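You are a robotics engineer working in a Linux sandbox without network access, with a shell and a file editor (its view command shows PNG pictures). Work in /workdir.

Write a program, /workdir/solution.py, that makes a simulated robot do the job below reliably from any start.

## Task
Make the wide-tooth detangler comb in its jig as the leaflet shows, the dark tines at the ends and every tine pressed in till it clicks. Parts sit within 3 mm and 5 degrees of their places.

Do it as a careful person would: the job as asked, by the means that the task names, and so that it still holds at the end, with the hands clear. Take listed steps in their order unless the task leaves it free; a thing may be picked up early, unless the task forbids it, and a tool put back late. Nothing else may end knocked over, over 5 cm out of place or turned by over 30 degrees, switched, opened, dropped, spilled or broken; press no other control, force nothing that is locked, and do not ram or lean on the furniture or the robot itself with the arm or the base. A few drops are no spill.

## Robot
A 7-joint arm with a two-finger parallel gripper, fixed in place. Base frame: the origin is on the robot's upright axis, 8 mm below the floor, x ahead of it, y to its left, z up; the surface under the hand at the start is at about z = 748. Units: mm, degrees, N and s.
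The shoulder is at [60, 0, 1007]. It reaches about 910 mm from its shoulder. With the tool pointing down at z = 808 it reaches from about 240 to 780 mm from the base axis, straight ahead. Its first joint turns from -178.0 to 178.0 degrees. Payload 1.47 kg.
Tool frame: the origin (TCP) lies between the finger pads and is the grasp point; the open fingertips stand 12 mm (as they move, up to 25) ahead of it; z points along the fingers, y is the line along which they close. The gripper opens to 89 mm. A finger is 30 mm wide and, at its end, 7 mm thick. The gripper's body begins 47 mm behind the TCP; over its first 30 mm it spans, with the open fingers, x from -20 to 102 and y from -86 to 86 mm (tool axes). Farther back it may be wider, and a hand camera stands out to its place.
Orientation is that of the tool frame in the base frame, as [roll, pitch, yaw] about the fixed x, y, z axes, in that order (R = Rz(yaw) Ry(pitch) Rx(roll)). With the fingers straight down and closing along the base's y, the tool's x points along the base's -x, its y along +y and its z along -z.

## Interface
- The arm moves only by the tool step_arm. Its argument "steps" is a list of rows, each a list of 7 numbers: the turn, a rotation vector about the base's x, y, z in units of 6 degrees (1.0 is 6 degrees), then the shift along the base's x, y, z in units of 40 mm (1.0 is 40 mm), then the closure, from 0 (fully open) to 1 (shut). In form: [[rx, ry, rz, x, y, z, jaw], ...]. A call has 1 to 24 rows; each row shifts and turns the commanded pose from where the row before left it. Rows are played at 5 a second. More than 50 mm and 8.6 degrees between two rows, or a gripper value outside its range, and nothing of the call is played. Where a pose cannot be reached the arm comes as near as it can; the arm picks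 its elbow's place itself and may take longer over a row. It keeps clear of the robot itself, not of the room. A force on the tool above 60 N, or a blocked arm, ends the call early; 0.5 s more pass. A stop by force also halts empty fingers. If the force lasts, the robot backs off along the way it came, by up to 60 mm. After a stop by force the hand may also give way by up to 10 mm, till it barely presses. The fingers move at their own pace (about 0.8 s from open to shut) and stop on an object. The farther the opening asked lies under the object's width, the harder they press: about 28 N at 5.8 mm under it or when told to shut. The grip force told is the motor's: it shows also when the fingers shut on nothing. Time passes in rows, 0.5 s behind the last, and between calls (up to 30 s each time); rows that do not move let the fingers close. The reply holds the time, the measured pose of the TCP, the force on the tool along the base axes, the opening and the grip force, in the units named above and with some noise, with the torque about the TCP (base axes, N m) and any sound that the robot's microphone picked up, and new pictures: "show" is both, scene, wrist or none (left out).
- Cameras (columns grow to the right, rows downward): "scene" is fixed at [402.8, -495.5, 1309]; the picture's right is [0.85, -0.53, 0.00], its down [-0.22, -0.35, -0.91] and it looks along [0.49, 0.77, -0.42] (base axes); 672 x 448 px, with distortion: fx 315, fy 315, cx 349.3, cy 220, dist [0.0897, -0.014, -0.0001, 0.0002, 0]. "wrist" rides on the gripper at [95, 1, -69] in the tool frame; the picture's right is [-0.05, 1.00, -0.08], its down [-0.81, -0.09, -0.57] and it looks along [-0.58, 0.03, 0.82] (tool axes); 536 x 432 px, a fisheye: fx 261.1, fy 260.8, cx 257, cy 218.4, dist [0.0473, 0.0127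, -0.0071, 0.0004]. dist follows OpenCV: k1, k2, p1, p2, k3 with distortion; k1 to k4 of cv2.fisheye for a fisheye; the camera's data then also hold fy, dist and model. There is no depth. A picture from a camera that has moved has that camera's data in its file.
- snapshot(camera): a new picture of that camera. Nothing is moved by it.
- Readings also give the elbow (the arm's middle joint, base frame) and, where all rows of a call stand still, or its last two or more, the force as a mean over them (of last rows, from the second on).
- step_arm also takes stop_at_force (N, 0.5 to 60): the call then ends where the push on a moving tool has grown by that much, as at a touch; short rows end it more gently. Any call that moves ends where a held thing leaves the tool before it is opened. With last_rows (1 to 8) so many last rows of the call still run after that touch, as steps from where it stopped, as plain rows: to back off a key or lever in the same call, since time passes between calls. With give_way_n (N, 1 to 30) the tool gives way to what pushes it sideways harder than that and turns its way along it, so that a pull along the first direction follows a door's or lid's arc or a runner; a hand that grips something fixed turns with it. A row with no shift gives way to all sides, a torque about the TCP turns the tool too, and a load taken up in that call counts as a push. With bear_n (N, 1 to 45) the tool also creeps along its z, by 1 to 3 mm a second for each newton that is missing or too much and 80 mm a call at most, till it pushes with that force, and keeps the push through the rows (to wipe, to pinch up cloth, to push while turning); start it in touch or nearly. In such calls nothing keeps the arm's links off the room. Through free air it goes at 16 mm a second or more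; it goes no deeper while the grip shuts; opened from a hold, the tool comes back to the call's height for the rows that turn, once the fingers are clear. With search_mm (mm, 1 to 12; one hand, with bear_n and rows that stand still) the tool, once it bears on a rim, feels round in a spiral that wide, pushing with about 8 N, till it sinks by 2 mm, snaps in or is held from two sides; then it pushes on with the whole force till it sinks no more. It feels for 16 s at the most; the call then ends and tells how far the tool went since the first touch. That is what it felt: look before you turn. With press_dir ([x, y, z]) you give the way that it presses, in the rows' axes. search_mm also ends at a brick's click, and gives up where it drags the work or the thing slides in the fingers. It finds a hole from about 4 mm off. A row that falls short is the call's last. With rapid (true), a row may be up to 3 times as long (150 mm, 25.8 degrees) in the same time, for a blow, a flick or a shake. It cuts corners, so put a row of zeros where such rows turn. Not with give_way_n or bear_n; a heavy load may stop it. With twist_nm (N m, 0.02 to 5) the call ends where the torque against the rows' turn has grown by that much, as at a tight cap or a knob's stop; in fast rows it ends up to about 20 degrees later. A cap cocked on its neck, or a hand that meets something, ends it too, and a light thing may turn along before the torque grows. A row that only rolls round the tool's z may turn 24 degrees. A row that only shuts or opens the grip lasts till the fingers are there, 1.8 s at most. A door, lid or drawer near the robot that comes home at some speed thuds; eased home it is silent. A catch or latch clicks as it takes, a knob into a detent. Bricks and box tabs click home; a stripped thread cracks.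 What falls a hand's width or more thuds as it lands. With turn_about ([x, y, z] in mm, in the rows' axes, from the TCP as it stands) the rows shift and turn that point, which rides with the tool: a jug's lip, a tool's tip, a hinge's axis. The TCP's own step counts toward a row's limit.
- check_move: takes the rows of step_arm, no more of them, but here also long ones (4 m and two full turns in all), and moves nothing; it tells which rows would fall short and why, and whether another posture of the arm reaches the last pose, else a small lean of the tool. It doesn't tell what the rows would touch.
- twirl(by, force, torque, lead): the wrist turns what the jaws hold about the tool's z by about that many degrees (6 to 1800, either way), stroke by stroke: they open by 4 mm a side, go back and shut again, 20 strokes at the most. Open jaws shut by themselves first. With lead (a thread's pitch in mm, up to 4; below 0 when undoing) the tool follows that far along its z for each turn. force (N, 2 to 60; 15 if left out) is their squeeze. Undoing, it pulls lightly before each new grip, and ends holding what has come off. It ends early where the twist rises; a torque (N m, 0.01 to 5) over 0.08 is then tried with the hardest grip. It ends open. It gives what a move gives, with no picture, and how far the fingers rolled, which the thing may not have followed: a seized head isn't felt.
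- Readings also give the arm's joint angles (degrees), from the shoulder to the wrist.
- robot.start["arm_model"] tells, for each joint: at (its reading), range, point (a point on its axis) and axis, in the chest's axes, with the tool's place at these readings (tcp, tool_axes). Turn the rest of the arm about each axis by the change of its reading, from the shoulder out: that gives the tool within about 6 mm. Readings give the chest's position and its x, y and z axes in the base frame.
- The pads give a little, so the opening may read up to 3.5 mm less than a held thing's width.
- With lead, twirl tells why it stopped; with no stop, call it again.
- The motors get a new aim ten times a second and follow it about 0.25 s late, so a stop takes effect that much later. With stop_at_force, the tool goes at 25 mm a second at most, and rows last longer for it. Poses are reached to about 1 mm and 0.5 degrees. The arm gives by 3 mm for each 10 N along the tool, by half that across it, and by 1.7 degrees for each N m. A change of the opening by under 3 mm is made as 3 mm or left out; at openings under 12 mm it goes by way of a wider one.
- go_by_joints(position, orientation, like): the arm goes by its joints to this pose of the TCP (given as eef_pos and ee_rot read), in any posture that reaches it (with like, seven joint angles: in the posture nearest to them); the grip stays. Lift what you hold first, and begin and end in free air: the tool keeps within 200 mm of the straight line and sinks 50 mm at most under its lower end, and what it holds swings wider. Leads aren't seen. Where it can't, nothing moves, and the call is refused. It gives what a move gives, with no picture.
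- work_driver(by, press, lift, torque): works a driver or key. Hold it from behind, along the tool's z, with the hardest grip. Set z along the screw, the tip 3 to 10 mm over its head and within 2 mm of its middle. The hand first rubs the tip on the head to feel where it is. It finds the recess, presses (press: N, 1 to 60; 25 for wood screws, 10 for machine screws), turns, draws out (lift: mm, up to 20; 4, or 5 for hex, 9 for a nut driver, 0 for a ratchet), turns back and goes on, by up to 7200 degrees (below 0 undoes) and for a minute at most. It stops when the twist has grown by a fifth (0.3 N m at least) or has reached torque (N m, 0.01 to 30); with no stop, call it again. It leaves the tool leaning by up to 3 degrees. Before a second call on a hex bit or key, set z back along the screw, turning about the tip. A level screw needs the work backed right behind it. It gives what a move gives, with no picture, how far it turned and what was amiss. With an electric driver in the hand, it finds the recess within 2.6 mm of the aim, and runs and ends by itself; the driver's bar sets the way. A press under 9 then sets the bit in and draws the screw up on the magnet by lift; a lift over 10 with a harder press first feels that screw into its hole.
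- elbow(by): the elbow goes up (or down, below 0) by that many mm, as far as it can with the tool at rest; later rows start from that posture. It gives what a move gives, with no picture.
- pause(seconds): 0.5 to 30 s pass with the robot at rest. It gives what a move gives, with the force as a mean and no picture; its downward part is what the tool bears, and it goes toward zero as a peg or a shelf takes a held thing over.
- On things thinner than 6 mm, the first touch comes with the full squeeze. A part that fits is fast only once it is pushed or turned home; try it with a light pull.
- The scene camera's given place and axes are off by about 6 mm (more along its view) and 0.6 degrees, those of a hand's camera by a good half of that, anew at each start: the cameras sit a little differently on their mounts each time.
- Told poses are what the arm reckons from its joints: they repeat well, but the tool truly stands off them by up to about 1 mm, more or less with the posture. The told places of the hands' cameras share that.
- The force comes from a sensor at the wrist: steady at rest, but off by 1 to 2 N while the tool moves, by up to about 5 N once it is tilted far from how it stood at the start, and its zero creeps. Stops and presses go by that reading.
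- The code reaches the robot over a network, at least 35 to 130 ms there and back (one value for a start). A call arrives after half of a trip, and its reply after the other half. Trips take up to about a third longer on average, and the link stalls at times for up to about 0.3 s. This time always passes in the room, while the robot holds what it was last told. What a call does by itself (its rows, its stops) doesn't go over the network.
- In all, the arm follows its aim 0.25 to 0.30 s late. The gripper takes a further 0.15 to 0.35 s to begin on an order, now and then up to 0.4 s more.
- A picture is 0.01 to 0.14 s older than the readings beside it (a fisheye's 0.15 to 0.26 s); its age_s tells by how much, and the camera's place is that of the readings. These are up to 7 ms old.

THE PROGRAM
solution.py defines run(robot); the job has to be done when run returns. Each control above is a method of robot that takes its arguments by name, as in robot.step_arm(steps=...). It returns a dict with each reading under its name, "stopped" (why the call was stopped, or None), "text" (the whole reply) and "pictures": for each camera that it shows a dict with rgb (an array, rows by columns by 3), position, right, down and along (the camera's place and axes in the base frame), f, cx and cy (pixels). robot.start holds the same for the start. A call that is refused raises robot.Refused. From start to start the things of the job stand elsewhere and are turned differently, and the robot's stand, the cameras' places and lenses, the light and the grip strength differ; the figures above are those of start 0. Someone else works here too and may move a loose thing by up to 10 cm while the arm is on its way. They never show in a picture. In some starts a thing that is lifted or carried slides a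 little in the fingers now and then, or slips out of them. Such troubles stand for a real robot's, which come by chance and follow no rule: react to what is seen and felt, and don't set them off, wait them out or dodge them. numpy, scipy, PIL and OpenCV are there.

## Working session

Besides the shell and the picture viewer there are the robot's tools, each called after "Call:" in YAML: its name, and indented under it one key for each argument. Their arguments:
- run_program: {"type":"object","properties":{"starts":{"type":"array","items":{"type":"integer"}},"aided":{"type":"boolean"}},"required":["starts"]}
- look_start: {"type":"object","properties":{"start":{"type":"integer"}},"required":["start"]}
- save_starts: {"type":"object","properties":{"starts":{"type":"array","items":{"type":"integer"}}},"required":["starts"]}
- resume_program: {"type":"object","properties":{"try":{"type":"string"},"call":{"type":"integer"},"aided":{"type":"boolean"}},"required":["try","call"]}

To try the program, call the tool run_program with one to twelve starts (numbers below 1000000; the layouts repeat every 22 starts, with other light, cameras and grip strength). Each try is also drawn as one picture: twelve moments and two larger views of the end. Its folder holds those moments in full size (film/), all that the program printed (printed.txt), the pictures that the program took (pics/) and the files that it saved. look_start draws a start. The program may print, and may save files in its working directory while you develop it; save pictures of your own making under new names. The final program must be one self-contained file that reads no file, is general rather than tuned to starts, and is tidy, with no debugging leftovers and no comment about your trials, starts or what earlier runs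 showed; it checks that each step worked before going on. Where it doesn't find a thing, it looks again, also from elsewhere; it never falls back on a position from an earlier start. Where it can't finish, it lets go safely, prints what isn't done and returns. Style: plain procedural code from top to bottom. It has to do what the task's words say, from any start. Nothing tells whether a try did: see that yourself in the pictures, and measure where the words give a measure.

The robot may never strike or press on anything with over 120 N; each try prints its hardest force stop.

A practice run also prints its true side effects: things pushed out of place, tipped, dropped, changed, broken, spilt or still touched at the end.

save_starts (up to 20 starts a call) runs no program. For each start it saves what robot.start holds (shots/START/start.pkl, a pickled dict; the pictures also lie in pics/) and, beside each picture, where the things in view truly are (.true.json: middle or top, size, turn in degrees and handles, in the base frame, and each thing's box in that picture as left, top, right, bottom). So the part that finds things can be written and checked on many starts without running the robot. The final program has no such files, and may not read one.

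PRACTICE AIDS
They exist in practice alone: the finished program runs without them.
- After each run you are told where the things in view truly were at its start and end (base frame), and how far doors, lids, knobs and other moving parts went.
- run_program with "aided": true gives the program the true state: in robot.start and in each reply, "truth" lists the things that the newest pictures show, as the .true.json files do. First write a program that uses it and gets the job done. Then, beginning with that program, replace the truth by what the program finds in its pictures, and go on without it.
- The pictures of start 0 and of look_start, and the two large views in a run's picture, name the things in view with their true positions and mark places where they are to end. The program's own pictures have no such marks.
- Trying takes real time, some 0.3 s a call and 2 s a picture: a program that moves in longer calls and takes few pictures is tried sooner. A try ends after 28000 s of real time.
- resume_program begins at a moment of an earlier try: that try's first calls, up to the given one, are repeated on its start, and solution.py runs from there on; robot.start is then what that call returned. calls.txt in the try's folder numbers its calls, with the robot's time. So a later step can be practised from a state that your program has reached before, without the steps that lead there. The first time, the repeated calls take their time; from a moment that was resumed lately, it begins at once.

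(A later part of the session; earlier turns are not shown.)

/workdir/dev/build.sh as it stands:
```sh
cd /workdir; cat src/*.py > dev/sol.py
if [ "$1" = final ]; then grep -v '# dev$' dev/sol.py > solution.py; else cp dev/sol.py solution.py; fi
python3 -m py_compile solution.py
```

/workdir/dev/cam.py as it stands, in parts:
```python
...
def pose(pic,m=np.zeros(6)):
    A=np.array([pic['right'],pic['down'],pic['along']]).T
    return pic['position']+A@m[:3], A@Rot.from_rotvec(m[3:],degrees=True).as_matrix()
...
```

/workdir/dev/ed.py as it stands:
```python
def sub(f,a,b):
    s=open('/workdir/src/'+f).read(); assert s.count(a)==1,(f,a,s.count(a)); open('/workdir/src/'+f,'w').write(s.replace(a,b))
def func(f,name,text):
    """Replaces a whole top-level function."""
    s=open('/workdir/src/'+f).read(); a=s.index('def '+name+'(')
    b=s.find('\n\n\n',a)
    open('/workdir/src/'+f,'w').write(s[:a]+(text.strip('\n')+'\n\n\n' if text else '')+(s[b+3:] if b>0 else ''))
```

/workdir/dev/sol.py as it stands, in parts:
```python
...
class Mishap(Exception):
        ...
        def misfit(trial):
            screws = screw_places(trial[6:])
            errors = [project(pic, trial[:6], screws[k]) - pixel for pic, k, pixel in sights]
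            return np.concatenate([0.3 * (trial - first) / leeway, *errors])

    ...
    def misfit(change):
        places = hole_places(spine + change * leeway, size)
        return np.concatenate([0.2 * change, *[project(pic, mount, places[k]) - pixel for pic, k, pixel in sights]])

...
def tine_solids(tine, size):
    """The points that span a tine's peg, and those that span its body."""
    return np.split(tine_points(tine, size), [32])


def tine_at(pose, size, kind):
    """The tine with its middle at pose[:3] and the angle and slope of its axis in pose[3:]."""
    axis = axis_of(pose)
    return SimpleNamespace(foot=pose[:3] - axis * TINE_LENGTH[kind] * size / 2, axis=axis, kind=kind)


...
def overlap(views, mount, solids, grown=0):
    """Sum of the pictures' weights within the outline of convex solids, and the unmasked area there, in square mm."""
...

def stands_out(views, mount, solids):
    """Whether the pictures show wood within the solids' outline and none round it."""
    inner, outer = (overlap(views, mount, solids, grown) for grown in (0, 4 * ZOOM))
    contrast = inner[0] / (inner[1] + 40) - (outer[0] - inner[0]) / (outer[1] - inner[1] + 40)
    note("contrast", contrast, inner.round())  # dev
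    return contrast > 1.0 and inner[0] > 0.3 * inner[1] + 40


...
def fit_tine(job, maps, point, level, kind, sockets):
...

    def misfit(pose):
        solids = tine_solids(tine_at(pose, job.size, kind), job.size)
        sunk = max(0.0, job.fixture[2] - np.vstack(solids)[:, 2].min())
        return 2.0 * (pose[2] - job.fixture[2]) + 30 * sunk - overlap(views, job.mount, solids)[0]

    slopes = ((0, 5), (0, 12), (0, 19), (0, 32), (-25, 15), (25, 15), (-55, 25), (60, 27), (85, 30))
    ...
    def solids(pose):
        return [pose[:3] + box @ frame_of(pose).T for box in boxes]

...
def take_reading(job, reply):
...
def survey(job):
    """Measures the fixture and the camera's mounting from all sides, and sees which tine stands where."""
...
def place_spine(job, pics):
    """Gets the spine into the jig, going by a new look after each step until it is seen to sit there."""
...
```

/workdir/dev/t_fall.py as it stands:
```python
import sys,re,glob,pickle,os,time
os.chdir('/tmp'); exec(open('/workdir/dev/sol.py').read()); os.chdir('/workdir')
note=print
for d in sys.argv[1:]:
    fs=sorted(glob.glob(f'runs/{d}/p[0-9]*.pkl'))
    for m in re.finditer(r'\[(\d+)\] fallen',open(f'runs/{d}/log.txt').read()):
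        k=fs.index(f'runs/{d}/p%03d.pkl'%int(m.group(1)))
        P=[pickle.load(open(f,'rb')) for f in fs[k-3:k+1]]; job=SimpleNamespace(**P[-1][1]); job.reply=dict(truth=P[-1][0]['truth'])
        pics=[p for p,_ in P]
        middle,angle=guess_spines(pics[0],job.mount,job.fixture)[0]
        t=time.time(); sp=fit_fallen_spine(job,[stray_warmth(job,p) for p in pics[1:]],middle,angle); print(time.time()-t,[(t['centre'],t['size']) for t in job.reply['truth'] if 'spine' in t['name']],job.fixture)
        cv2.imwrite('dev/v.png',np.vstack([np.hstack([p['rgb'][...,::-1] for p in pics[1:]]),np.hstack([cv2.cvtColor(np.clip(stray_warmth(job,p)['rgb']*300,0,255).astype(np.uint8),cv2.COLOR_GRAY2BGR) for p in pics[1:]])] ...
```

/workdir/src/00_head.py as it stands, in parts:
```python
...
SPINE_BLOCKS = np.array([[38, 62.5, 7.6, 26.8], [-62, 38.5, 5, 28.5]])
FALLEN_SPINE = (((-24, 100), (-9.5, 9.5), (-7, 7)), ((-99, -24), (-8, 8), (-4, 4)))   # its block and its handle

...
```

```bash
cd /workdir && python3 - <<'E'
import sys; sys.path.insert(0,'dev')
from ed import *
sub('27_loose.py','''    def misfit(pose):
        return -overlap(views, job.mount, solids(pose))[0]
''','''    def misfit(pose):
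        return outline_misfit(job, views, solids(pose), 40.0)
''')
sub('27_loose.py','''        solids = tine_solids(tine_at(pose, job.size, kind), job.size)
        sunk = max(0.0, job.fixture[2] - np.vstack(solids)[:, 2].min())
        return 2.0 * (pose[2] - job.fixture[2]) + 30 * sunk - overlap(views, job.mount, solids)[0]
''','''        return outline_misfit(job, views, tine_solids(tine_at(pose, job.size, kind), job.size), 2.0)
''')
sub('27_loose.py','''def stands_out(''','''def outline_misfit(job, views, solids, weight):
    """How badly a part fits the pictures; its weight favours low places, as far down as the table."""
    heights = np.vstack(solids)[:, 2] - job.fixture[2]
    middle, sunk = (heights.min() + heights.max()) / 2, max(0.0, -heights.min())
    return weight * (middle + 15 * sunk) - overlap(views, job.mount, solids)[0]


def stands_out(''')
sub('00_head.py','(((-24, 100), (-9.5, 9.5), (-7, 7)), ((-99, -24), (-8, 8), (-4, 4)))','(((-24, 100), (-10, 10), (-7.5, 7.5)), ((-100, -24), (-9, 9), (-4, 4)))')
E
sh dev/build.sh; python3 dev/t_fall.py 024_start10
cat > dev/x_first.py <<'E'
def run(robot):
    job = SimpleNamespace(robot=robot, jaw=0.0, mount=np.zeros(6), sounds="", fixture=None, spine=None, fitted=[],
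                          holding=0.0, last_seen=None, tried=[])
    take_reading(job, robot.start)
    try: place_spine(job, survey(job))
    except Trouble as t: print("TROUBLE",t)
E
cat dev/sol.py dev/x_first.py > solution.py
```

```text
fallen [-44.46  33.29  14.13] [355.53   3.6 ] ('true', array([-0.78,  1.37,  1.83]), 89, -4.0)
contrast 1.4345296719254597 [11519. 17340.]
0.8399126529693604 [([621.0, 36.0, 764.0], [218.0, 17.0, 24.0])] [663.1   71.42 748.04  75.36   1.08]
fallen [-15.81 113.98   8.25] [211.43   0.28] ('true', array([ 0.39,  0.87, -0.29]), 90, 31.0)
contrast 1.4982817906238508 [10255. 15222.]
0.6434841156005859 [([549.0, 84.0, 756.0], [218.0, 17.0, 24.0])] [663.1   71.42 748.04  75.36   1.08]
```

Call:
run_program:
  starts: [10,7,2,4,12,11]
  aided: true

```text
start 10: the program ran to its end; ended at 95 s after 53 calls; force stops 0; side effects: none; picture: runs/025_start10/film.png
truly, at the start (base frame, mm): comb spine middle [592.0, 177.0, 760.0], turned 101.0 degrees; end tine middle [633.0, -127.0, 787.0], turned -105.0 degrees; comb tine middle [651.0, 282.0, 785.0], turned -105.0 degrees; comb tine middle [693.0, 271.0, 785.0], turned -105.0 degrees; comb tine middle [777.0, 248.0, 785.0], turned -105.0 degrees; comb tine middle [549.0, -105.0, 785.0], turned -105.0 degrees; comb tine middle [591.0, -116.0, 785.0], turned -105.0 degrees; comb tine middle [735.0, 259.0, 785.0], turned -105.0 degrees; end tine middle [675.0, -138.0, 787.0], turned -105.0 degrees; stirring rod middle [168.0, 421.0, 941.0], turned -50.0 degrees; utensil pot middle [154.0, 438.0, 898.0], turned -50.0 degrees; dial middle [78.0, 337.0, 906.0], turned to 0.0 degrees (shut 0.0, open 355.0)
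truly, at the end (base frame, mm): comb spine middle [663.0, 72.0, 768.0], turned -105.0 degrees; end tine middle [633.0, -127.0, 787.0], turned -105.0 degrees; comb tine middle [651.0, 282.0, 785.0], turned -105.0 degrees; comb tine middle [693.0, 271.0, 785.0], turned -105.0 degrees; comb tine middle [777.0, 248.0, 785.0], turned -105.0 degrees; comb tine middle [549.0, -105.0, 785.0], turned -105.0 degrees; comb tine middle [591.0, -116.0, 785.0], turned -105.0 degrees; comb tine middle [735.0, 259.0, 785.0], turned -105.0 degrees; end tine middle [675.0, -138.0, 787.0], turned -105.0 degrees; comb leaflet middle [924.0, 56.0, 889.0], turned -101.0 degrees; jojoba roller bottle middle [464.0, -192.0, 779.0], turned -118.0 degrees; lavender roller bottle middle [557.0, -244.0, 779.0], turned -104.0 degrees; rosehip roller bottle middle [634.0, -307.0, 779.0], turned -129.0 degrees
truly, parts that move: dial turns from 0 (shut) to 355 (open) degrees: 0 at the start, 0 to 0 on the way, 0 at the end

start 7: the program ran to its end; ended at 894 s after 610 calls; force stops 0; side effects: none; picture: runs/025_start7/film.png
truly, at the start (base frame, mm): comb spine middle [676.0, 196.0, 743.0], turned -91.0 degrees; end tine middle [552.0, 27.0, 768.0], turned -86.0 degrees; comb tine middle [526.0, 426.0, 766.0], turned -86.0 degrees; comb tine middle [566.0, 428.0, 766.0], turned -86.0 degrees; comb tine middle [646.0, 434.0, 766.0], turned -86.0 degrees; comb tine middle [606.0, 431.0, 766.0], turned -86.0 degrees; comb tine middle [592.0, 29.0, 766.0], turned -86.0 degrees; comb tine middle [672.0, 34.0, 766.0], turned -86.0 degrees; end tine middle [632.0, 32.0, 768.0], turned -86.0 degrees; stirring rod middle [3.0, 396.0, 920.0], turned -131.0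 degrees; utensil pot middle [16.0, 411.0, 880.0], turned -131.0 degrees
truly, at the end (base frame, mm): comb spine middle [599.0, 230.0, 751.0], turned -86.0 degrees; end tine middle [552.0, 27.0, 768.0], turned -86.0 degrees; comb tine middle [526.0, 426.0, 766.0], turned -86.0 degrees; comb tine middle [566.0, 428.0, 766.0], turned -86.0 degrees; comb tine middle [646.0, 434.0, 766.0], turned -86.0 degrees; comb tine middle [606.0, 431.0, 766.0], turned -86.0 degrees; comb tine middle [592.0, 29.0, 766.0], turned -86.0 degrees; comb tine middle [672.0, 34.0, 766.0], turned -86.0 degrees; end tine middle [632.0, 32.0, 768.0], turned -86.0 degrees; comb leaflet middle [825.0, 258.0, 863.0], turned -82.0 degrees; jojoba roller bottle middle [484.0, -58.0, 765.0], turned -53.0 degrees; lavender roller bottle middle [607.0, -81.0, 765.0], turned -82.0 degrees
spine: the fingers didn't get the part

start 2: the program ran to its end; ended at 92 s after 52 calls; force stops 0; side effects: none; picture: runs/025_start2/film.png
truly, at the start (base frame, mm): comb spine middle [550.0, 148.0, 760.0], turned 69.0 degrees; end tine middle [737.0, 366.0, 786.0], turned -95.0 degrees; comb tine middle [611.0, 378.0, 784.0], turned -95.0 degrees; comb tine middle [653.0, 374.0, 784.0], turned -95.0 degrees; comb tine middle [695.0, 370.0, 784.0], turned -95.0 degrees; comb tine middle [574.0, -21.0, 784.0], turned -95.0 degrees; comb tine middle [659.0, -28.0, 784.0], turned -95.0 degrees; comb tine middle [701.0, -32.0, 784.0], turned -95.0 degrees; end tine middle [617.0, -25.0, 786.0], turned -95.0 degrees; dial middle [85.0, 390.0, 906.0], turned to 0.0 degrees (shut 0.0, open 355.0); kitchen timer middle [85.0, 390.0, 875.0], turned -60.0 degrees; utensil pot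 middle [14.0, 475.0, 899.0], turned -135.0 degrees; lab beaker middle [-108.0, 348.0, 906.0], turned -157.0 degrees
truly, at the end (base frame, mm): comb spine middle [656.0, 172.0, 768.0], turned -95.0 degrees; end tine middle [737.0, 366.0, 786.0], turned -95.0 degrees; comb tine middle [611.0, 378.0, 784.0], turned -95.0 degrees; comb tine middle [653.0, 374.0, 784.0], turned -95.0 degrees; comb tine middle [695.0, 370.0, 784.0], turned -95.0 degrees; comb tine middle [574.0, -21.0, 784.0], turned -95.0 degrees; comb tine middle [659.0, -28.0, 784.0], turned -95.0 degrees; comb tine middle [701.0, -32.0, 784.0], turned -95.0 degrees; end tine middle [617.0, -25.0, 786.0], turned -95.0 degrees; comb leaflet middle [894.0, 118.0, 877.0], turned -101.0 degrees; rosemary roller bottle middle [562.0, -162.0, 779.0], turned -127.0 degrees; rosehip roller bottle middle [712.0, -180.0, 779.0], turned -67.0 degrees; jojoba roller bottle middle [509.0, -163.0, 779.0], turned -95.0 degrees; lavender roller bottle middle [618.0, -207.0, 779.0], turned -54.0 degrees
truly, parts that move: dial turns from 0 (shut) to 355 (open) degrees: 0 at the start, 0 to 0 on the way, 0 at the end

start 4: the program ran to its end; ended at 212 s after 157 calls; force stops 0; side effects: none; picture: runs/025_start4/film.png
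truly, at the start (base frame, mm): comb spine middle [773.0, -104.0, 757.0], turned 124.0 degrees; end tine middle [397.0, -400.0, 782.0], turned -138.0 degrees; comb tine middle [695.0, -132.0, 780.0], turned -138.0 degrees; comb tine middle [748.0, -191.0, 780.0], turned -138.0 degrees; comb tine middle [775.0, -221.0, 780.0], turned -138.0 degrees; comb tine middle [424.0, -429.0, 780.0], turned -138.0 degrees; comb tine middle [451.0, -459.0, 780.0], turned -138.0 degrees; comb tine middle [478.0, -489.0, 780.0], turned -138.0 degrees; end tine middle [721.0, -162.0, 782.0], turned -138.0 degrees; stirring rod middle [358.0, 303.0, 936.0], turned -107.0 degrees; dial middle [247.0, 256.0, 904.0], turned to 0.0 degrees (shut 0.0, open 355.0); utensil pot middle [364.0, 323.0, 895.0], turned -107.0 degrees; kitchen timer middle [247.0, 256.0, 873.0], turned -130.0 degrees
truly, at the end (base frame, mm): comb spine middle [586.0, -311.0, 765.0], turned -138.0 degrees; end tine middle [397.0, -400.0, 782.0], turned -138.0 degrees; comb tine middle [695.0, -132.0, 780.0], turned -138.0 degrees; comb tine middle [748.0, -191.0, 780.0], turned -138.0 degrees; comb tine middle [775.0, -221.0, 780.0], turned -138.0 degrees; comb tine middle [424.0, -429.0, 780.0], turned -138.0 degrees; comb tine middle [451.0, -459.0, 780.0], turned -138.0 degrees; comb tine middle [478.0, -489.0, 780.0], turned -138.0 degrees; end tine middle [721.0, -162.0, 782.0], turned -138.0 degrees; comb leaflet middle [712.0, -544.0, 883.0], turned -135.0 degrees; jojoba roller bottle middle [354.0, -465.0, 778.0], turned -157.0 degrees; lavender roller bottle middle [391.0, -564.0, 778.0], turned -130.0 degrees
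truly, parts that move: dial turns from 0 (shut) to 355 (open) degrees: 0 at the start, 0 to 0 on the way, 0 at the end

start 12: the program ran to its end; ended at 107 s after 57 calls; force stops 0; side effects: none; picture: runs/025_start12/film.png
truly, at the start (base frame, mm): comb spine middle [284.0, 197.0, 753.0], turned 67.0 degrees; end tine middle [338.0, 169.0, 779.0], turned -3.0 degrees; comb tine middle [330.0, 44.0, 777.0], turned -3.0 degrees; comb tine middle [333.0, 85.0, 777.0], turned -3.0 degrees; comb tine middle [335.0, 127.0, 777.0], turned -3.0 degrees; comb tine middle [730.0, 20.0, 777.0], turned -3.0 degrees; comb tine middle [735.0, 104.0, 777.0], turned -3.0 degrees; comb tine middle [737.0, 146.0, 777.0], turned -3.0 degrees; end tine middle [732.0, 62.0, 779.0], turned -3.0 degrees; comb leaflet middle [606.0, 332.0, 865.0], turned 6.0 degrees
truly, at the end (base frame, mm): comb spine middle [534.0, 95.0, 761.0], turned -4.0 degrees; end tine middle [338.0, 169.0, 779.0], turned -3.0 degrees; comb tine middle [330.0, 44.0, 777.0], turned -3.0 degrees; comb tine middle [333.0, 85.0, 777.0], turned -3.0 degrees; comb tine middle [335.0, 127.0, 777.0], turned -3.0 degrees; comb tine middle [730.0, 20.0, 777.0], turned -3.0 degrees; comb tine middle [735.0, 104.0, 777.0], turned -3.0 degrees; comb tine middle [737.0, 146.0, 777.0], turned -3.0 degrees; end tine middle [732.0, 62.0, 779.0], turned -3.0 degrees; comb leaflet middle [606.0, 332.0, 865.0], turned 6.0 degrees; jojoba roller bottle middle [788.0, -31.0, 774.0], turned 60.0 degrees; lavender roller bottle middle [832.0, 25.0, 774.0], turned -64.0 degrees; rosemary roller bottle middle [878.0, 52.0, 774.0], turned 16.0 degrees; rosehip roller bottle middle [897.0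, 116.0, 774.0], turned 51.0 degrees

start 11: the program ran to its end; ended at 96 s after 54 calls; force stops 0; side effects: none; picture: runs/025_start11/film.png
truly, at the start (base frame, mm): comb spine middle [711.0, 181.0, 751.0], turned 84.0 degrees; end tine middle [637.0, 399.0, 779.0], turned -91.0 degrees; comb tine middle [547.0, 401.0, 777.0], turned -91.0 degrees; comb tine middle [592.0, 400.0, 777.0], turned -91.0 degrees; comb tine middle [682.0, 398.0, 777.0], turned -91.0 degrees; comb tine middle [538.0, 1.0, 777.0], turned -91.0 degrees; comb tine middle [628.0, -1.0, 777.0], turned -91.0 degrees; comb tine middle [583.0, 0.0, 777.0], turned -91.0 degrees; end tine middle [673.0, -2.0, 779.0], turned -91.0 degrees; rosemary roller bottle middle [492.0, -212.0, 770.0], turned -65.0 degrees; green roller ball middle [499.0, -281.0, 756.0], turned -91.0 degrees; jojoba roller bottle middle [557.0, -164.0, 770.0], turned -72.0 degrees; yellow roller ball middle [498.0, -325.0, 756.0], turned -91.0 degrees; rosehip roller bottle middle [622.0, -208.0, 770.0], turned -63.0 degrees; lavender roller bottle middle [609.0, -56.0, 770.0], turned -136.0 degrees
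truly, at the end (base frame, mm): comb spine middle [610.0, 200.0, 760.0], turned -91.0 degrees; end tine middle [637.0, 399.0, 779.0], turned -91.0 degrees; comb tine middle [547.0, 401.0, 777.0], turned -91.0 degrees; comb tine middle [592.0, 400.0, 777.0], turned -91.0 degrees; comb tine middle [682.0, 398.0, 777.0], turned -91.0 degrees; comb tine middle [538.0, 1.0, 777.0], turned -91.0 degrees; comb tine middle [628.0, -1.0, 777.0], turned -91.0 degrees; comb tine middle [583.0, 0.0, 777.0], turned -91.0 degrees; end tine middle [673.0, -2.0, 779.0], turned -91.0 degrees; comb leaflet middle [873.0, 175.0, 864.0], turned -90.0 degrees; lavender roller bottle middle [609.0, -56.0, 770.0], turned -136.0 degrees; jojoba roller bottle middle [557.0, -164.0, 770.0], turned -72.0 degrees
```

```bash
cd /workdir && for s in 7 4; do echo == $s; tail -n +4 runs/025_start$s/log.txt | cut -c1-150 | head -42; done;  for s in 10 2 12 11; do echo == $s; grep -E "carry|down|held" runs/025_start$s/log.txt | cut -c1-150; done
```

```text
== 7
[22] spine off [-38.38 -74.78  -6.62] -4.77 -0.04
[22] spine grip (7.520533636061764, 0, 0.0, 0.0)
[26] over spine [675.37 196.66 752.57  88.84  -0.03] 8 ('true', array([-0.65, -0.64, -9.57]), 0, -91.0)
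[30] gap 15.1 15.12 [-0.02 -0.18  0.12] 21.7
[31] held spine [ 1.63  0.54 -0.44] [-0.04  0.15] 5 8 ('true', array([-1.51, -0.29,  0.34]), 1, -91.0)
[32] carry [  6. -51.  40.] 0
[35] held spine [ 4.28  0.21 -4.02] [ 0.04 -0.53] 6 7 ('true', array([-13.45,  -1.08,  -1.88]), 4, -86.0)
[35] carry [ 2. -1. 58.] 0
[43] spine down 9.39 [-0.2 -0.1  0.6] [0, 0]
[49] spine down 5.59 [-0.5 -0.3  1.2] [1, 0]
[55] spine down 5.48 [0.1 0.  0.3] [1, 1]
[61] spine down 5.69 [-0.8 -0.2  0.1] [1, 2]
[67] spine down 5.59 [-0.3 -0.1  1.2] [1, 3]
[73] spine down 8.88 [-0.7 -0.3  0.3] [1, 4]
[79] spine down 8.77 [ 0.  -0.3  0.2] [2, 4]
[85] spine down 5.49 [-0.5 -0.2  1. ] [3, 4]
[91] spine down 5.38 [-0.2 -0.2  0. ] [3, 5]
[97] spine down 5.69 [-0.8 -0.2  0.7] [3, 6]
[103] spine down 5.19 [1.2 0.3 1. ] [3, 7]
[109] spine down 9.57 [ 0.1 -0.1  0.8] [3, 8]
[115] spine down 9.38 [-0.3 -0.1  1.1] [4, 8]
[121] spine down 9.38 [-0.1 -0.1  0. ] [5, 8]
[127] spine down 9.38 [-0.2 -0.3  0.5] [6, 8]
[133] spine down 9.48 [0.1 0.  0.1] [7, 8]
[139] spine down 9.17 [-0.4 -0.2  0.3] [8, 8]
[153] fallen [-12.08   4.06  16.03] [271.57   2.15] ('true', array([1.58, 1.13, 5.69]), 62, -88.0)
[153] contrast 1.37 [10248. 15373.]
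[155] spine grip (1.3309387313769818, 0, 0.0, 0.0)
[163] gap 24.7 15.12 [-0.21 -0.09  0.24] 21.8
[164] MISHAP the fingers didn't get the part [-19.   4.  41.]
[177] fallen [-12.06   4.1   17.1 ] [271.47   2.14] ('true', array([2.95, 1.18, 4.63]), 62, -89.0)
[177] contrast 1.44 [11233. 15517.]
[179] spine grip (0.0, 0, 0.0, 0.0)
[187] gap 21.3 15.12 [-0.74 -0.4   1.98] 21.9
[188] carry [-42. 111.  43.] 16
[193]    press [-0.51 -0.19 10.34] [0. 0. 0.] 20.3 
[194]    press [-0.51 -0.19  9.14] [ 0.23 -0.04  0.13] 20.3 
[195]    press [0.4  0.05 7.74] [ 0.05  0.28 -0.07] 20.3 
[196]    press [-0.01 -0.13  5.64] [ 0.02 -0.12  0.13] 20.3 
[197]    press [-0.01 -0.13  4.64] [ 0.03 -0.02  0.03] 20.3 
[198]    press [ 0.29 -0.15  3.24] [ 0.13  0.07 -0.07] 20.3 
[199]    press [-0.46  1.15  0.62] [ 0.14  0.17 -0.37] 20.3 
== 4
[22] spine off [275.1   13.43  -6.4 ] -97.82 -0.07
[22] spine grip (15.883777007108144, 0, 8.0, 0.0)
[27] over spine [ 781.44 -117.27  766.99  -55.97   -0.03] 7 ('true', array([-15.72,   0.51,  -9.99]), 0, 124.0)
[31] gap 15.2 15.13 [0.28 0.12 0.2 ] 27.1
[32] held spine [0.32 0.26 0.96] [0.1  1.21] 2 6 ('true', array([-15.94,  -0.06,  -0.55]), 0, 124.0)
[33] carry [273. 181.  40.] 0
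[34] carry [ -1. 146.  40.] 16
[37] carry [  4. 150.  40.] 0
[39] carry [ 4. 50. 40.] 0
[41] held spine [ 0.16 -0.25 -0.39] [-0.03 -1.28] 3 7 ('true', array([-14.81,   0.62,  -0.75]), 0, -138.0)
[41] carry [ 4. -0. 55.] 0
[49] spine down 8.19 [0.3 0.5 1.2] [0, 0]
[55] spine down 7.81 [0.1 0.6 0.2] [1, 0]
[61] spine down 4.0 [0.3 0.8 1.3] [2, 0]
[67] spine down 4.09 [0.4 0.5 0.9] [2, 1]
[73] spine down 4.0 [0.4 0.9 1.2] [2, 2]
[79] spine down 3.7 [0.5 0.7 0.9] [2, 3]
[85] spine down 6.68 [ 0.3  0.7 -0.3] [2, 4]
[91] spine down 7.17 [-0.1  0.6  0.4] [3, 4]
[97] spine down 7.98 [-0.3  1.   0.7] [4, 4]
[103] spine down 7.78 [-0.1  0.7  0. ] [5, 4]
[109] spine down 8.16 [0.  0.5 0.7] [6, 4]
[115] spine down 7.29 [-0.2  1.   0.2] [7, 4]
[121] spine down 7.58 [ 0.   0.7 -0.1] [8, 4]
[128] spine off [-14.39  -0.11   0.55] -0.02 -0.2
[128] spine grip (13.189359469843069, 0, 0.0, 0.0)
[132] over spine [ 574.7  -321.24  778.18   41.79   -2.2 ] 8 ('true', array([-0.36,  0.65, -9.18]), 2, -138.0)
[136] gap 15.2 15.13 [0.08 0.61 0.33] 27.6
[137] held spine [ 1.05  0.35 -1.07] [-0.01  0.65] 5 8 ('true', array([-1.62, -0.04,  0.99]), 2, -138.0)
[138] carry [ 7. 50. 40.] 16
[142] held spine [-1.15 -0.37  0.35] [ 0.39 -0.39] 5 8 ('true', array([-0.76,  0.61,  0.32]), 0, -138.0)
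[142] carry [ 8. -0. 54.] 0
[150] spine down 0.61 [-0.2  1.   0.4] [0, 0]
[157] spine off [-0.1  -0.23  1.54] -0.01 0.02
[157] RESULT spine
== 10
[32] held spine [-0.2 -0.   0.2] [-0.   -0.16] 5 8 ('true', array([ 0.47,  0.2 , -0.5 ]), 0, 101.0)
[33] carry [ -7. 146.  39.] 0
[34] carry [  8. 150.  39.] 0
[36] carry [ 8. 50. 39.] 0
[38] held spine [-0.04  0.06 -0.08] [ 0.15 -0.16] 5 8 ('true', array([ 0.39,  0.29, -0.13]), 0, -104.0)
[38] carry [ 8. -0. 54.] 0
[46] spine down 1.8 [-0.6 -0.5  0.8] [0, 0]
== 2
[32] held spine [ 0.1   0.   -1.38] [0.11 0.01] 4 8 ('true', array([-1.07,  0.31,  0.19]), 0, 69.0)
[33] carry [ -8. 152.  40.] 0
[34] carry [  8. 150.  40.] 0
[35] carry [ 8. 50. 40.] 0
[37] held spine [-0.14  0.22 -0.01] [-0.25 -0.03] 5 8 ('true', array([-1.61,  0.1 ,  0.08]), 0, -95.0)
[37] carry [ 8. -0. 56.] 0
[45] spine down 1.22 [-0.4  0.2  0.6] [0, 0]
== 12
[31] held spine [ 0.03  0.32 -0.05] [ 0.35 -0.22] 5 8 ('true', array([ 0.06,  1.03, -1.28]), 9, 68.0)
[32] carry [264. 192.  39.] 72
[35] carry [  3. 157.  39.] 16
[38] carry [  8. 150.  39.] 0
[39] carry [ 8. 50. 39.] 0
[41] held spine [-0.38  0.    0.04] [0.03 0.06] 5 8 ('true', array([ 0.67,  0.7 , -1.74]), 1, -3.0)
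[41] carry [ 8. -0. 54.] 0
[49] spine down 1.55 [0.5 0.  0.2] [0, 0]
== 11
[30] held spine [-1.61  0.35  0.7 ] [ 0.34 -0.36] 5 8 ('true', array([ 0.78,  0.39, -1.21]), 0, 84.0)
[31] carry [-10. 151.  38.] 16
[34] carry [ 10. 150.  38.] 8
[37] carry [10. 50. 38.] 0
[39] held spine [ 0.39 -0.09 -0.89] [-0.2   0.29] 5 8 ('true', array([-0.38, -0.37, -0.32]), 0, -91.0)
[39] carry [ 9. -0. 55.] 0
[47] spine down 0.96 [0.6 0.3 1.2] [0, 0]
```

```bash
cd /workdir && grep -E "fallen|eased|rolling|gap|MISHAP|spine off|STRAI|ODD" runs/025_start7/log.txt | cut -c1-130 | tail -n +6; python3 - <<'E'
import cv2,numpy as np,pickle
a=[pickle.load(open(f,'rb'))[0]['rgb'][...,::-1] for f in ('runs/025_start4/p022.pkl','runs/025_start4/p027.pkl','runs/025_start4/p032.pkl','runs/025_start7/p035.pkl')]
cv2.imwrite('dev/v.png',np.vstack([np.hstack(a[:2]),np.hstack(a[2:])]))
E
```

```text
[177] fallen [-12.06   4.1   17.1 ] [271.47   2.14] ('true', array([2.95, 1.18, 4.63]), 62, -89.0)
[187] gap 21.3 15.12 [-0.74 -0.4   1.98] 21.9
[201]    eased [-0.38  0.03  0.13] -0.56 0.0
[201] rolling [51.5, 26.3, -10.7, 126.3, -58.6, 48.9, 51.4] [176.8, 131.9, 1246.9]
[215] fallen [-20.54 118.29   7.84] [40.3  -0.13] ('true', array([0.6 , 0.77, 1.89]), 179, -140.0)
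[224] gap 15.1 15.12 [-0.27 -0.28  0.14] 21.4
[234]    eased [-0.02 -0.17  2.16] -6.47 0.0
[234] rolling [76.6, 30.6, -36.4, 128.0, -45.0, 40.4, 43.7] [133.1, 173.1, 1237.9]
[248] fallen [-15.35 120.77   7.54] [38.02  0.16] ('true', array([0.12, 1.4 , 0.19]), 90, -142.0)
[257] gap 20.0 15.12 [-0.03 -0.33  0.37] 22.0
[267]    eased [-0.06 -0.31  1.27] -5.91 0.0
[267] rolling [101.6, 47.8, -60.3, 131.1, -8.2, 29.9, 17.5] [58.0, 239.1, 1185.0]
[270] STRAIGHTEN [120.3, 32.7, -70.7, 125.4, -16.3, 54.1, 22.6]
[282] fallen [-14.67 119.65   7.48] [43.87  0.04] ('true', array([-0.04,  1.18,  0.25]), 90, -136.0)
[291] gap 20.0 15.12 [-0.27 -0.09  0.4 ] 21.7
[301]    eased [0.02 0.01 1.33] -6.28 0.0
[301] rolling [63.3, 27.2, -22.7, 126.7, -53.0, 45.8, 48.1] [158.0, 149.0, 1245.1]
[315] fallen [-34.14 105.09   8.52] [41.11  2.13] ('true', array([0.19, 1.68, 1.21]), 88, -139.0)
[324] gap 20.3 15.12 [-0.4  -0.11  0.45] 21.4
[336]    eased [-0.09 -0.46  1.72] -2.49 0.0
[336] rolling [91.3, 38.6, -51.5, 129.9, -28.8, 32.9, 32.9] [95.9, 209.1, 1216.1]
[339] STRAIGHTEN [106.5, 21.4, -54.6, 123.9, -30.8, 59.3, 33.3]
[351] fallen [-12.86 119.32   7.48] [29.97  0.05] ('true', array([-0.04,  0.92,  0.24]), 90, -150.0)
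[360] gap 20.0 15.12 [-0.41  0.    0.51] 21.1
[370]    eased [ 0.03 -0.27  2.17] -6.09 0.0
[370] rolling [59.1, 26.4, -18.3, 126.8, -55.1, 47.3, 49.8] [163.9, 142.0, 1247.1]
[384] fallen [-21.76 116.17   7.47] [38.26  0.03] ('true', array([0.04, 1.34, 0.26]), 90, -141.0)
[393] gap 20.0 15.12 [-0.31 -0.09  0.5 ] 21.7
[404]    eased [-0.1  -0.21  1.81] -4.97 0.0
[404] rolling [84.8, 33.9, -45.1, 129.1, -37.6, 36.3, 38.4] [114.9, 190.0, 1230.1]
[418] fallen [-21.5  115.29   7.5 ] [45.47  0.1 ] ('true', array([-0.58,  1.01,  0.22]), 90, -134.0)
[427] gap 20.0 15.12 [-0.26 -0.13  0.47] 22.3
[437]    eased [ 0.13 -0.23  1.58] -6.19 0.0
[437] rolling [105.7, 53.5, -63.3, 131.1, 4.4, 29.9, 8.3] [38.0, 252.9, 1162.2]
[440] STRAIGHTEN [119.9, 32.4, -70.1, 125.0, -16.7, 54.5, 22.9]
[452] fallen [-17.36 117.2    7.54] [42.58  0.19] ('true', array([0.08, 1.79, 0.19]), 90, -137.0)
[461] gap 20.0 15.12 [-0.35 -0.2   0.76] 21.8
[472]    eased [-0.45 -0.14  1.83] -5.58 0.0
[472] rolling [62.4, 26.8, -22.2, 127.1, -53.6, 45.3, 48.5] [159.1, 147.0, 1247.1]
[486] fallen [-12.35 121.04   7.53] [40.72  0.12] ('true', array([-0.17,  1.75,  0.2 ]), 90, -139.0)
[495] gap 20.0 15.12 [-0.33 -0.26  0.49] 22.0
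[505]    eased [-0.01 -0.59  1.72] -6.98 0.0
[505] rolling [89.6, 36.4, -49.8, 129.6, -32.2, 34.7, 34.6] [100.9, 201.0, 1223.1]
[508] STRAIGHTEN [103.6, 19.8, -51.3, 123.9, -32.8, 60.1, 34.9]
[520] fallen [-19.03 117.88   7.62] [44.13  0.37] ('true', array([-0.2 ,  1.  ,  0.11]), 90, -136.0)
[529] gap 20.0 15.12 [-0.29 -0.56  0.53] 22.3
[539]    eased [-0.08 -0.69  1.99] -6.48 0.0
[539] rolling [63.6, 27.0, -23.3, 127.1, -52.8, 45.4, 47.9] [157.1, 148.9, 1246.1]
[553] fallen [-20.5  114.19   7.57] [40.11  0.18] ('true', array([-0.5 ,  1.03,  0.16]), 90, -140.0)
[562] gap 20.0 15.12 [-0.09 -0.47  0.63] 21.7
[572]    eased [-0.03 -0.32  1.51] -5.89 0.0
[572] rolling [90.9, 37.5, -51.1, 129.9, -30.3, 33.5, 33.6] [98.0, 205.1, 1220.1]
[575] STRAIGHTEN [105.1, 20.5, -53.3, 124.0, -31.5, 59.3, 33.8]
[580] spine off [ -7.24 123.82  -6.34] -55.96 -0.03
[588] gap 15.1 15.12 [-0.16 -0.48  0.57] 21.9
[610] spine off [-0.15  0.14  1.45] 0.15 -0.05
```

View /workdir/dev/v.png

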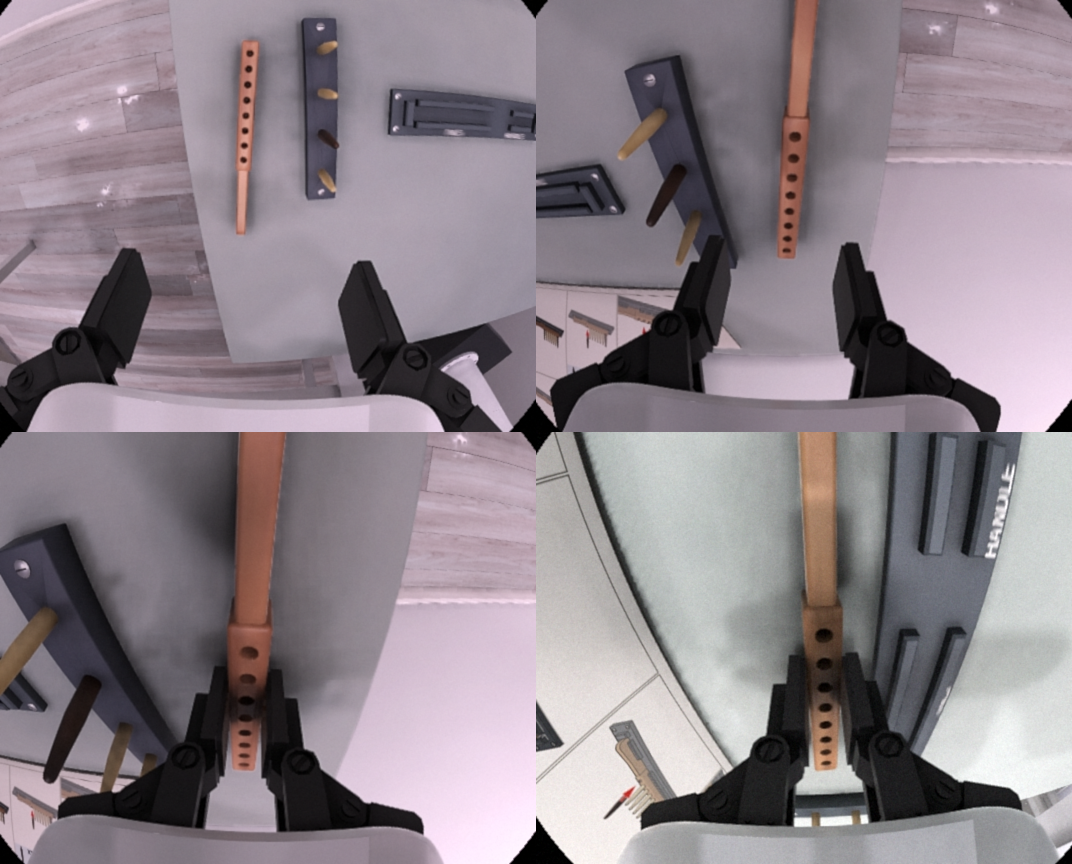

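```bash
cd /workdir && awk '/^\[248\]/,/^\[268\]/' runs/025_start7/log.txt | head -22| cut -c1-150;  awk '/^\[315\]/,/^\[336\] eased/' runs/025_start7/log.txt | head -16 | cut -c1-150; grep -B12 "^\[149\] TURN" runs/023_start0/log.txt | cut -c1-120
```

```text
[248] fallen [-15.35 120.77   7.54] [38.02  0.16] ('true', array([0.12, 1.4 , 0.19]), 90, -142.0)
[248] contrast 1.49 [ 9019. 14143.]
[250] spine grip (0.0, 0, 0.0, 0.0)
[257] gap 20.0 15.12 [-0.03 -0.33  0.37] 22.0
[258] carry [-42. 111.  43.] 8
[263]    press [-0.14  0.11 10.39] [0. 0. 0.] 20.0 
[264]    press [-0.44  0.03  8.49] [ 0.08 -0.15 -0.13] 20.0 
[265]    press [-0.25 -0.09  7.09] [ 0.19 -0.05  0.17] 20.0 
[266]    press [-0.25 -0.53  5.91] [-0.07  0.57  2.17] 20.0 
[267]    eased [-0.06 -0.31  1.27] -5.91 0.0
[267] rolling [101.6, 47.8, -60.3, 131.1, -8.2, 29.9, 17.5] [58.0, 239.1, 1185.0]
[270] STRAIGHTEN [120.3, 32.7, -70.7, 125.4, -16.3, 54.1, 22.6]
[272]    to [37.5, -5.2, -0.9, 102.5, -0.1, 82.9, 90.2]
[282] fallen [-14.67 119.65   7.48] [43.87  0.04] ('true', array([-0.04,  1.18,  0.25]), 90, -136.0)
[282] contrast 1.51 [ 9589. 13636.]
[284] spine grip (0.0, 0, 0.0, 0.0)
[291] gap 20.0 15.12 [-0.27 -0.09  0.4 ] 21.7
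[292] carry [-42. 111.  43.] 8
[297]    press [-0.76  0.9   9.68] [0. 0. 0.] 20.0 
[298]    press [-0.73 -0.1   8.78] [-0.29 -0.    0.13] 20.0 
[299]    press [-0.5  -0.16  7.49] [-0.08  0.09  0.63] 20.0 
[300]    press [ 0.63 -0.62  6.28] [-0.4  -0.19  2.43] 20.0 
[315] fallen [-34.14 105.09   8.52] [41.11  2.13] ('true', array([0.19, 1.68, 1.21]), 88, -139.0)
[315] contrast 1.46 [ 9352. 13983.]
[317] spine grip (0.0, 0, 0.0, 0.0)
[324] gap 20.3 15.12 [-0.4  -0.11  0.45] 21.4
[325] carry [-42. 111.  43.] 8
[330]    press [-0.42  0.03  9.7 ] [0. 0. 0.] 20.0 
[331]    press [-0.53 -0.07  8.6 ] [ 0.05  0.19 -0.08] 20.0 
[332]    press [-0.12  0.01  7.1 ] [ 0.05  0.09 -0.08] 20.0 
[333]    press [0.8  0.35 4.9 ] [0.15 0.08 0.02] 20.0 
[334]    press [-0.29 -0.02  4.12] [-0.06 -0.01  0.82] 20.0 
[335]    press [-0.19 -0.48  2.49] [-0.57 -0.07  2.32] 20.0 
[336]    eased [-0.09 -0.46  1.72] -2.49 0.0
[336] rolling [91.3, 38.6, -51.5, 129.9, -28.8, 32.9, 32.9] [95.9, 209.1, 1216.1]
[339] STRAIGHTEN [106.5, 21.4, -54.6, 123.9, -30.8, 59.3, 33.3]
[341]    to [34.8, -5.5, 1.8, 102.9, 0.2, 82.5, 90.0]
[351] fallen [-12.86 119.32   7.48] [29.97  0.05] ('true', array([-0.04,  0.92,  0.24]), 90, -150.0)
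[135]    press [-0.16 -0.04 13.88] [0. 0. 0.] 20.0 
[136]    press [ 0.14 -0.14 12.38] [ 0.35  0.08 -0.01] 20.0 
[137]    press [ 0.12 -0.2  10.51] [ 0.55 -0.22 -0.01] 20.0 
[138]    press [-0.76  0.46  9.28] [ 0.55 -0.12  0.29] 20.0 
[139]    press [ 0.   -0.47  8.41] [ 0.35 -0.32  0.09] 20.0 
[140]    press [-0.   -0.17  6.11] [ 0.75 -0.32  0.39] 20.0 
[141]    press [ 0.14 -0.04  4.88] [ 0.25 -0.32  0.39] 20.0 
[142]    press [0.24 0.06 3.48] [0.25 0.18 0.19] 20.0 
[143]    press [0.04 0.36 1.28] [ 0.35 -0.02 -0.11] 20.0 
[144]    press [-0.03  0.17  0.41] [0.45 0.18 1.09] 20.0 
[145]    press [0.03 0.21 0.21] [0.25 0.18 3.29] 20.0 
[146]    eased [0.22 0.25 1.39] -0.21 0.0
[149] TURN 45 7.66 from 90 corner z -0.22 finger z 0.17 open 12 after 0 [112.5, 55.9, -65.5, 128.3, 10.3, 37.0, 6.8] [7.
```

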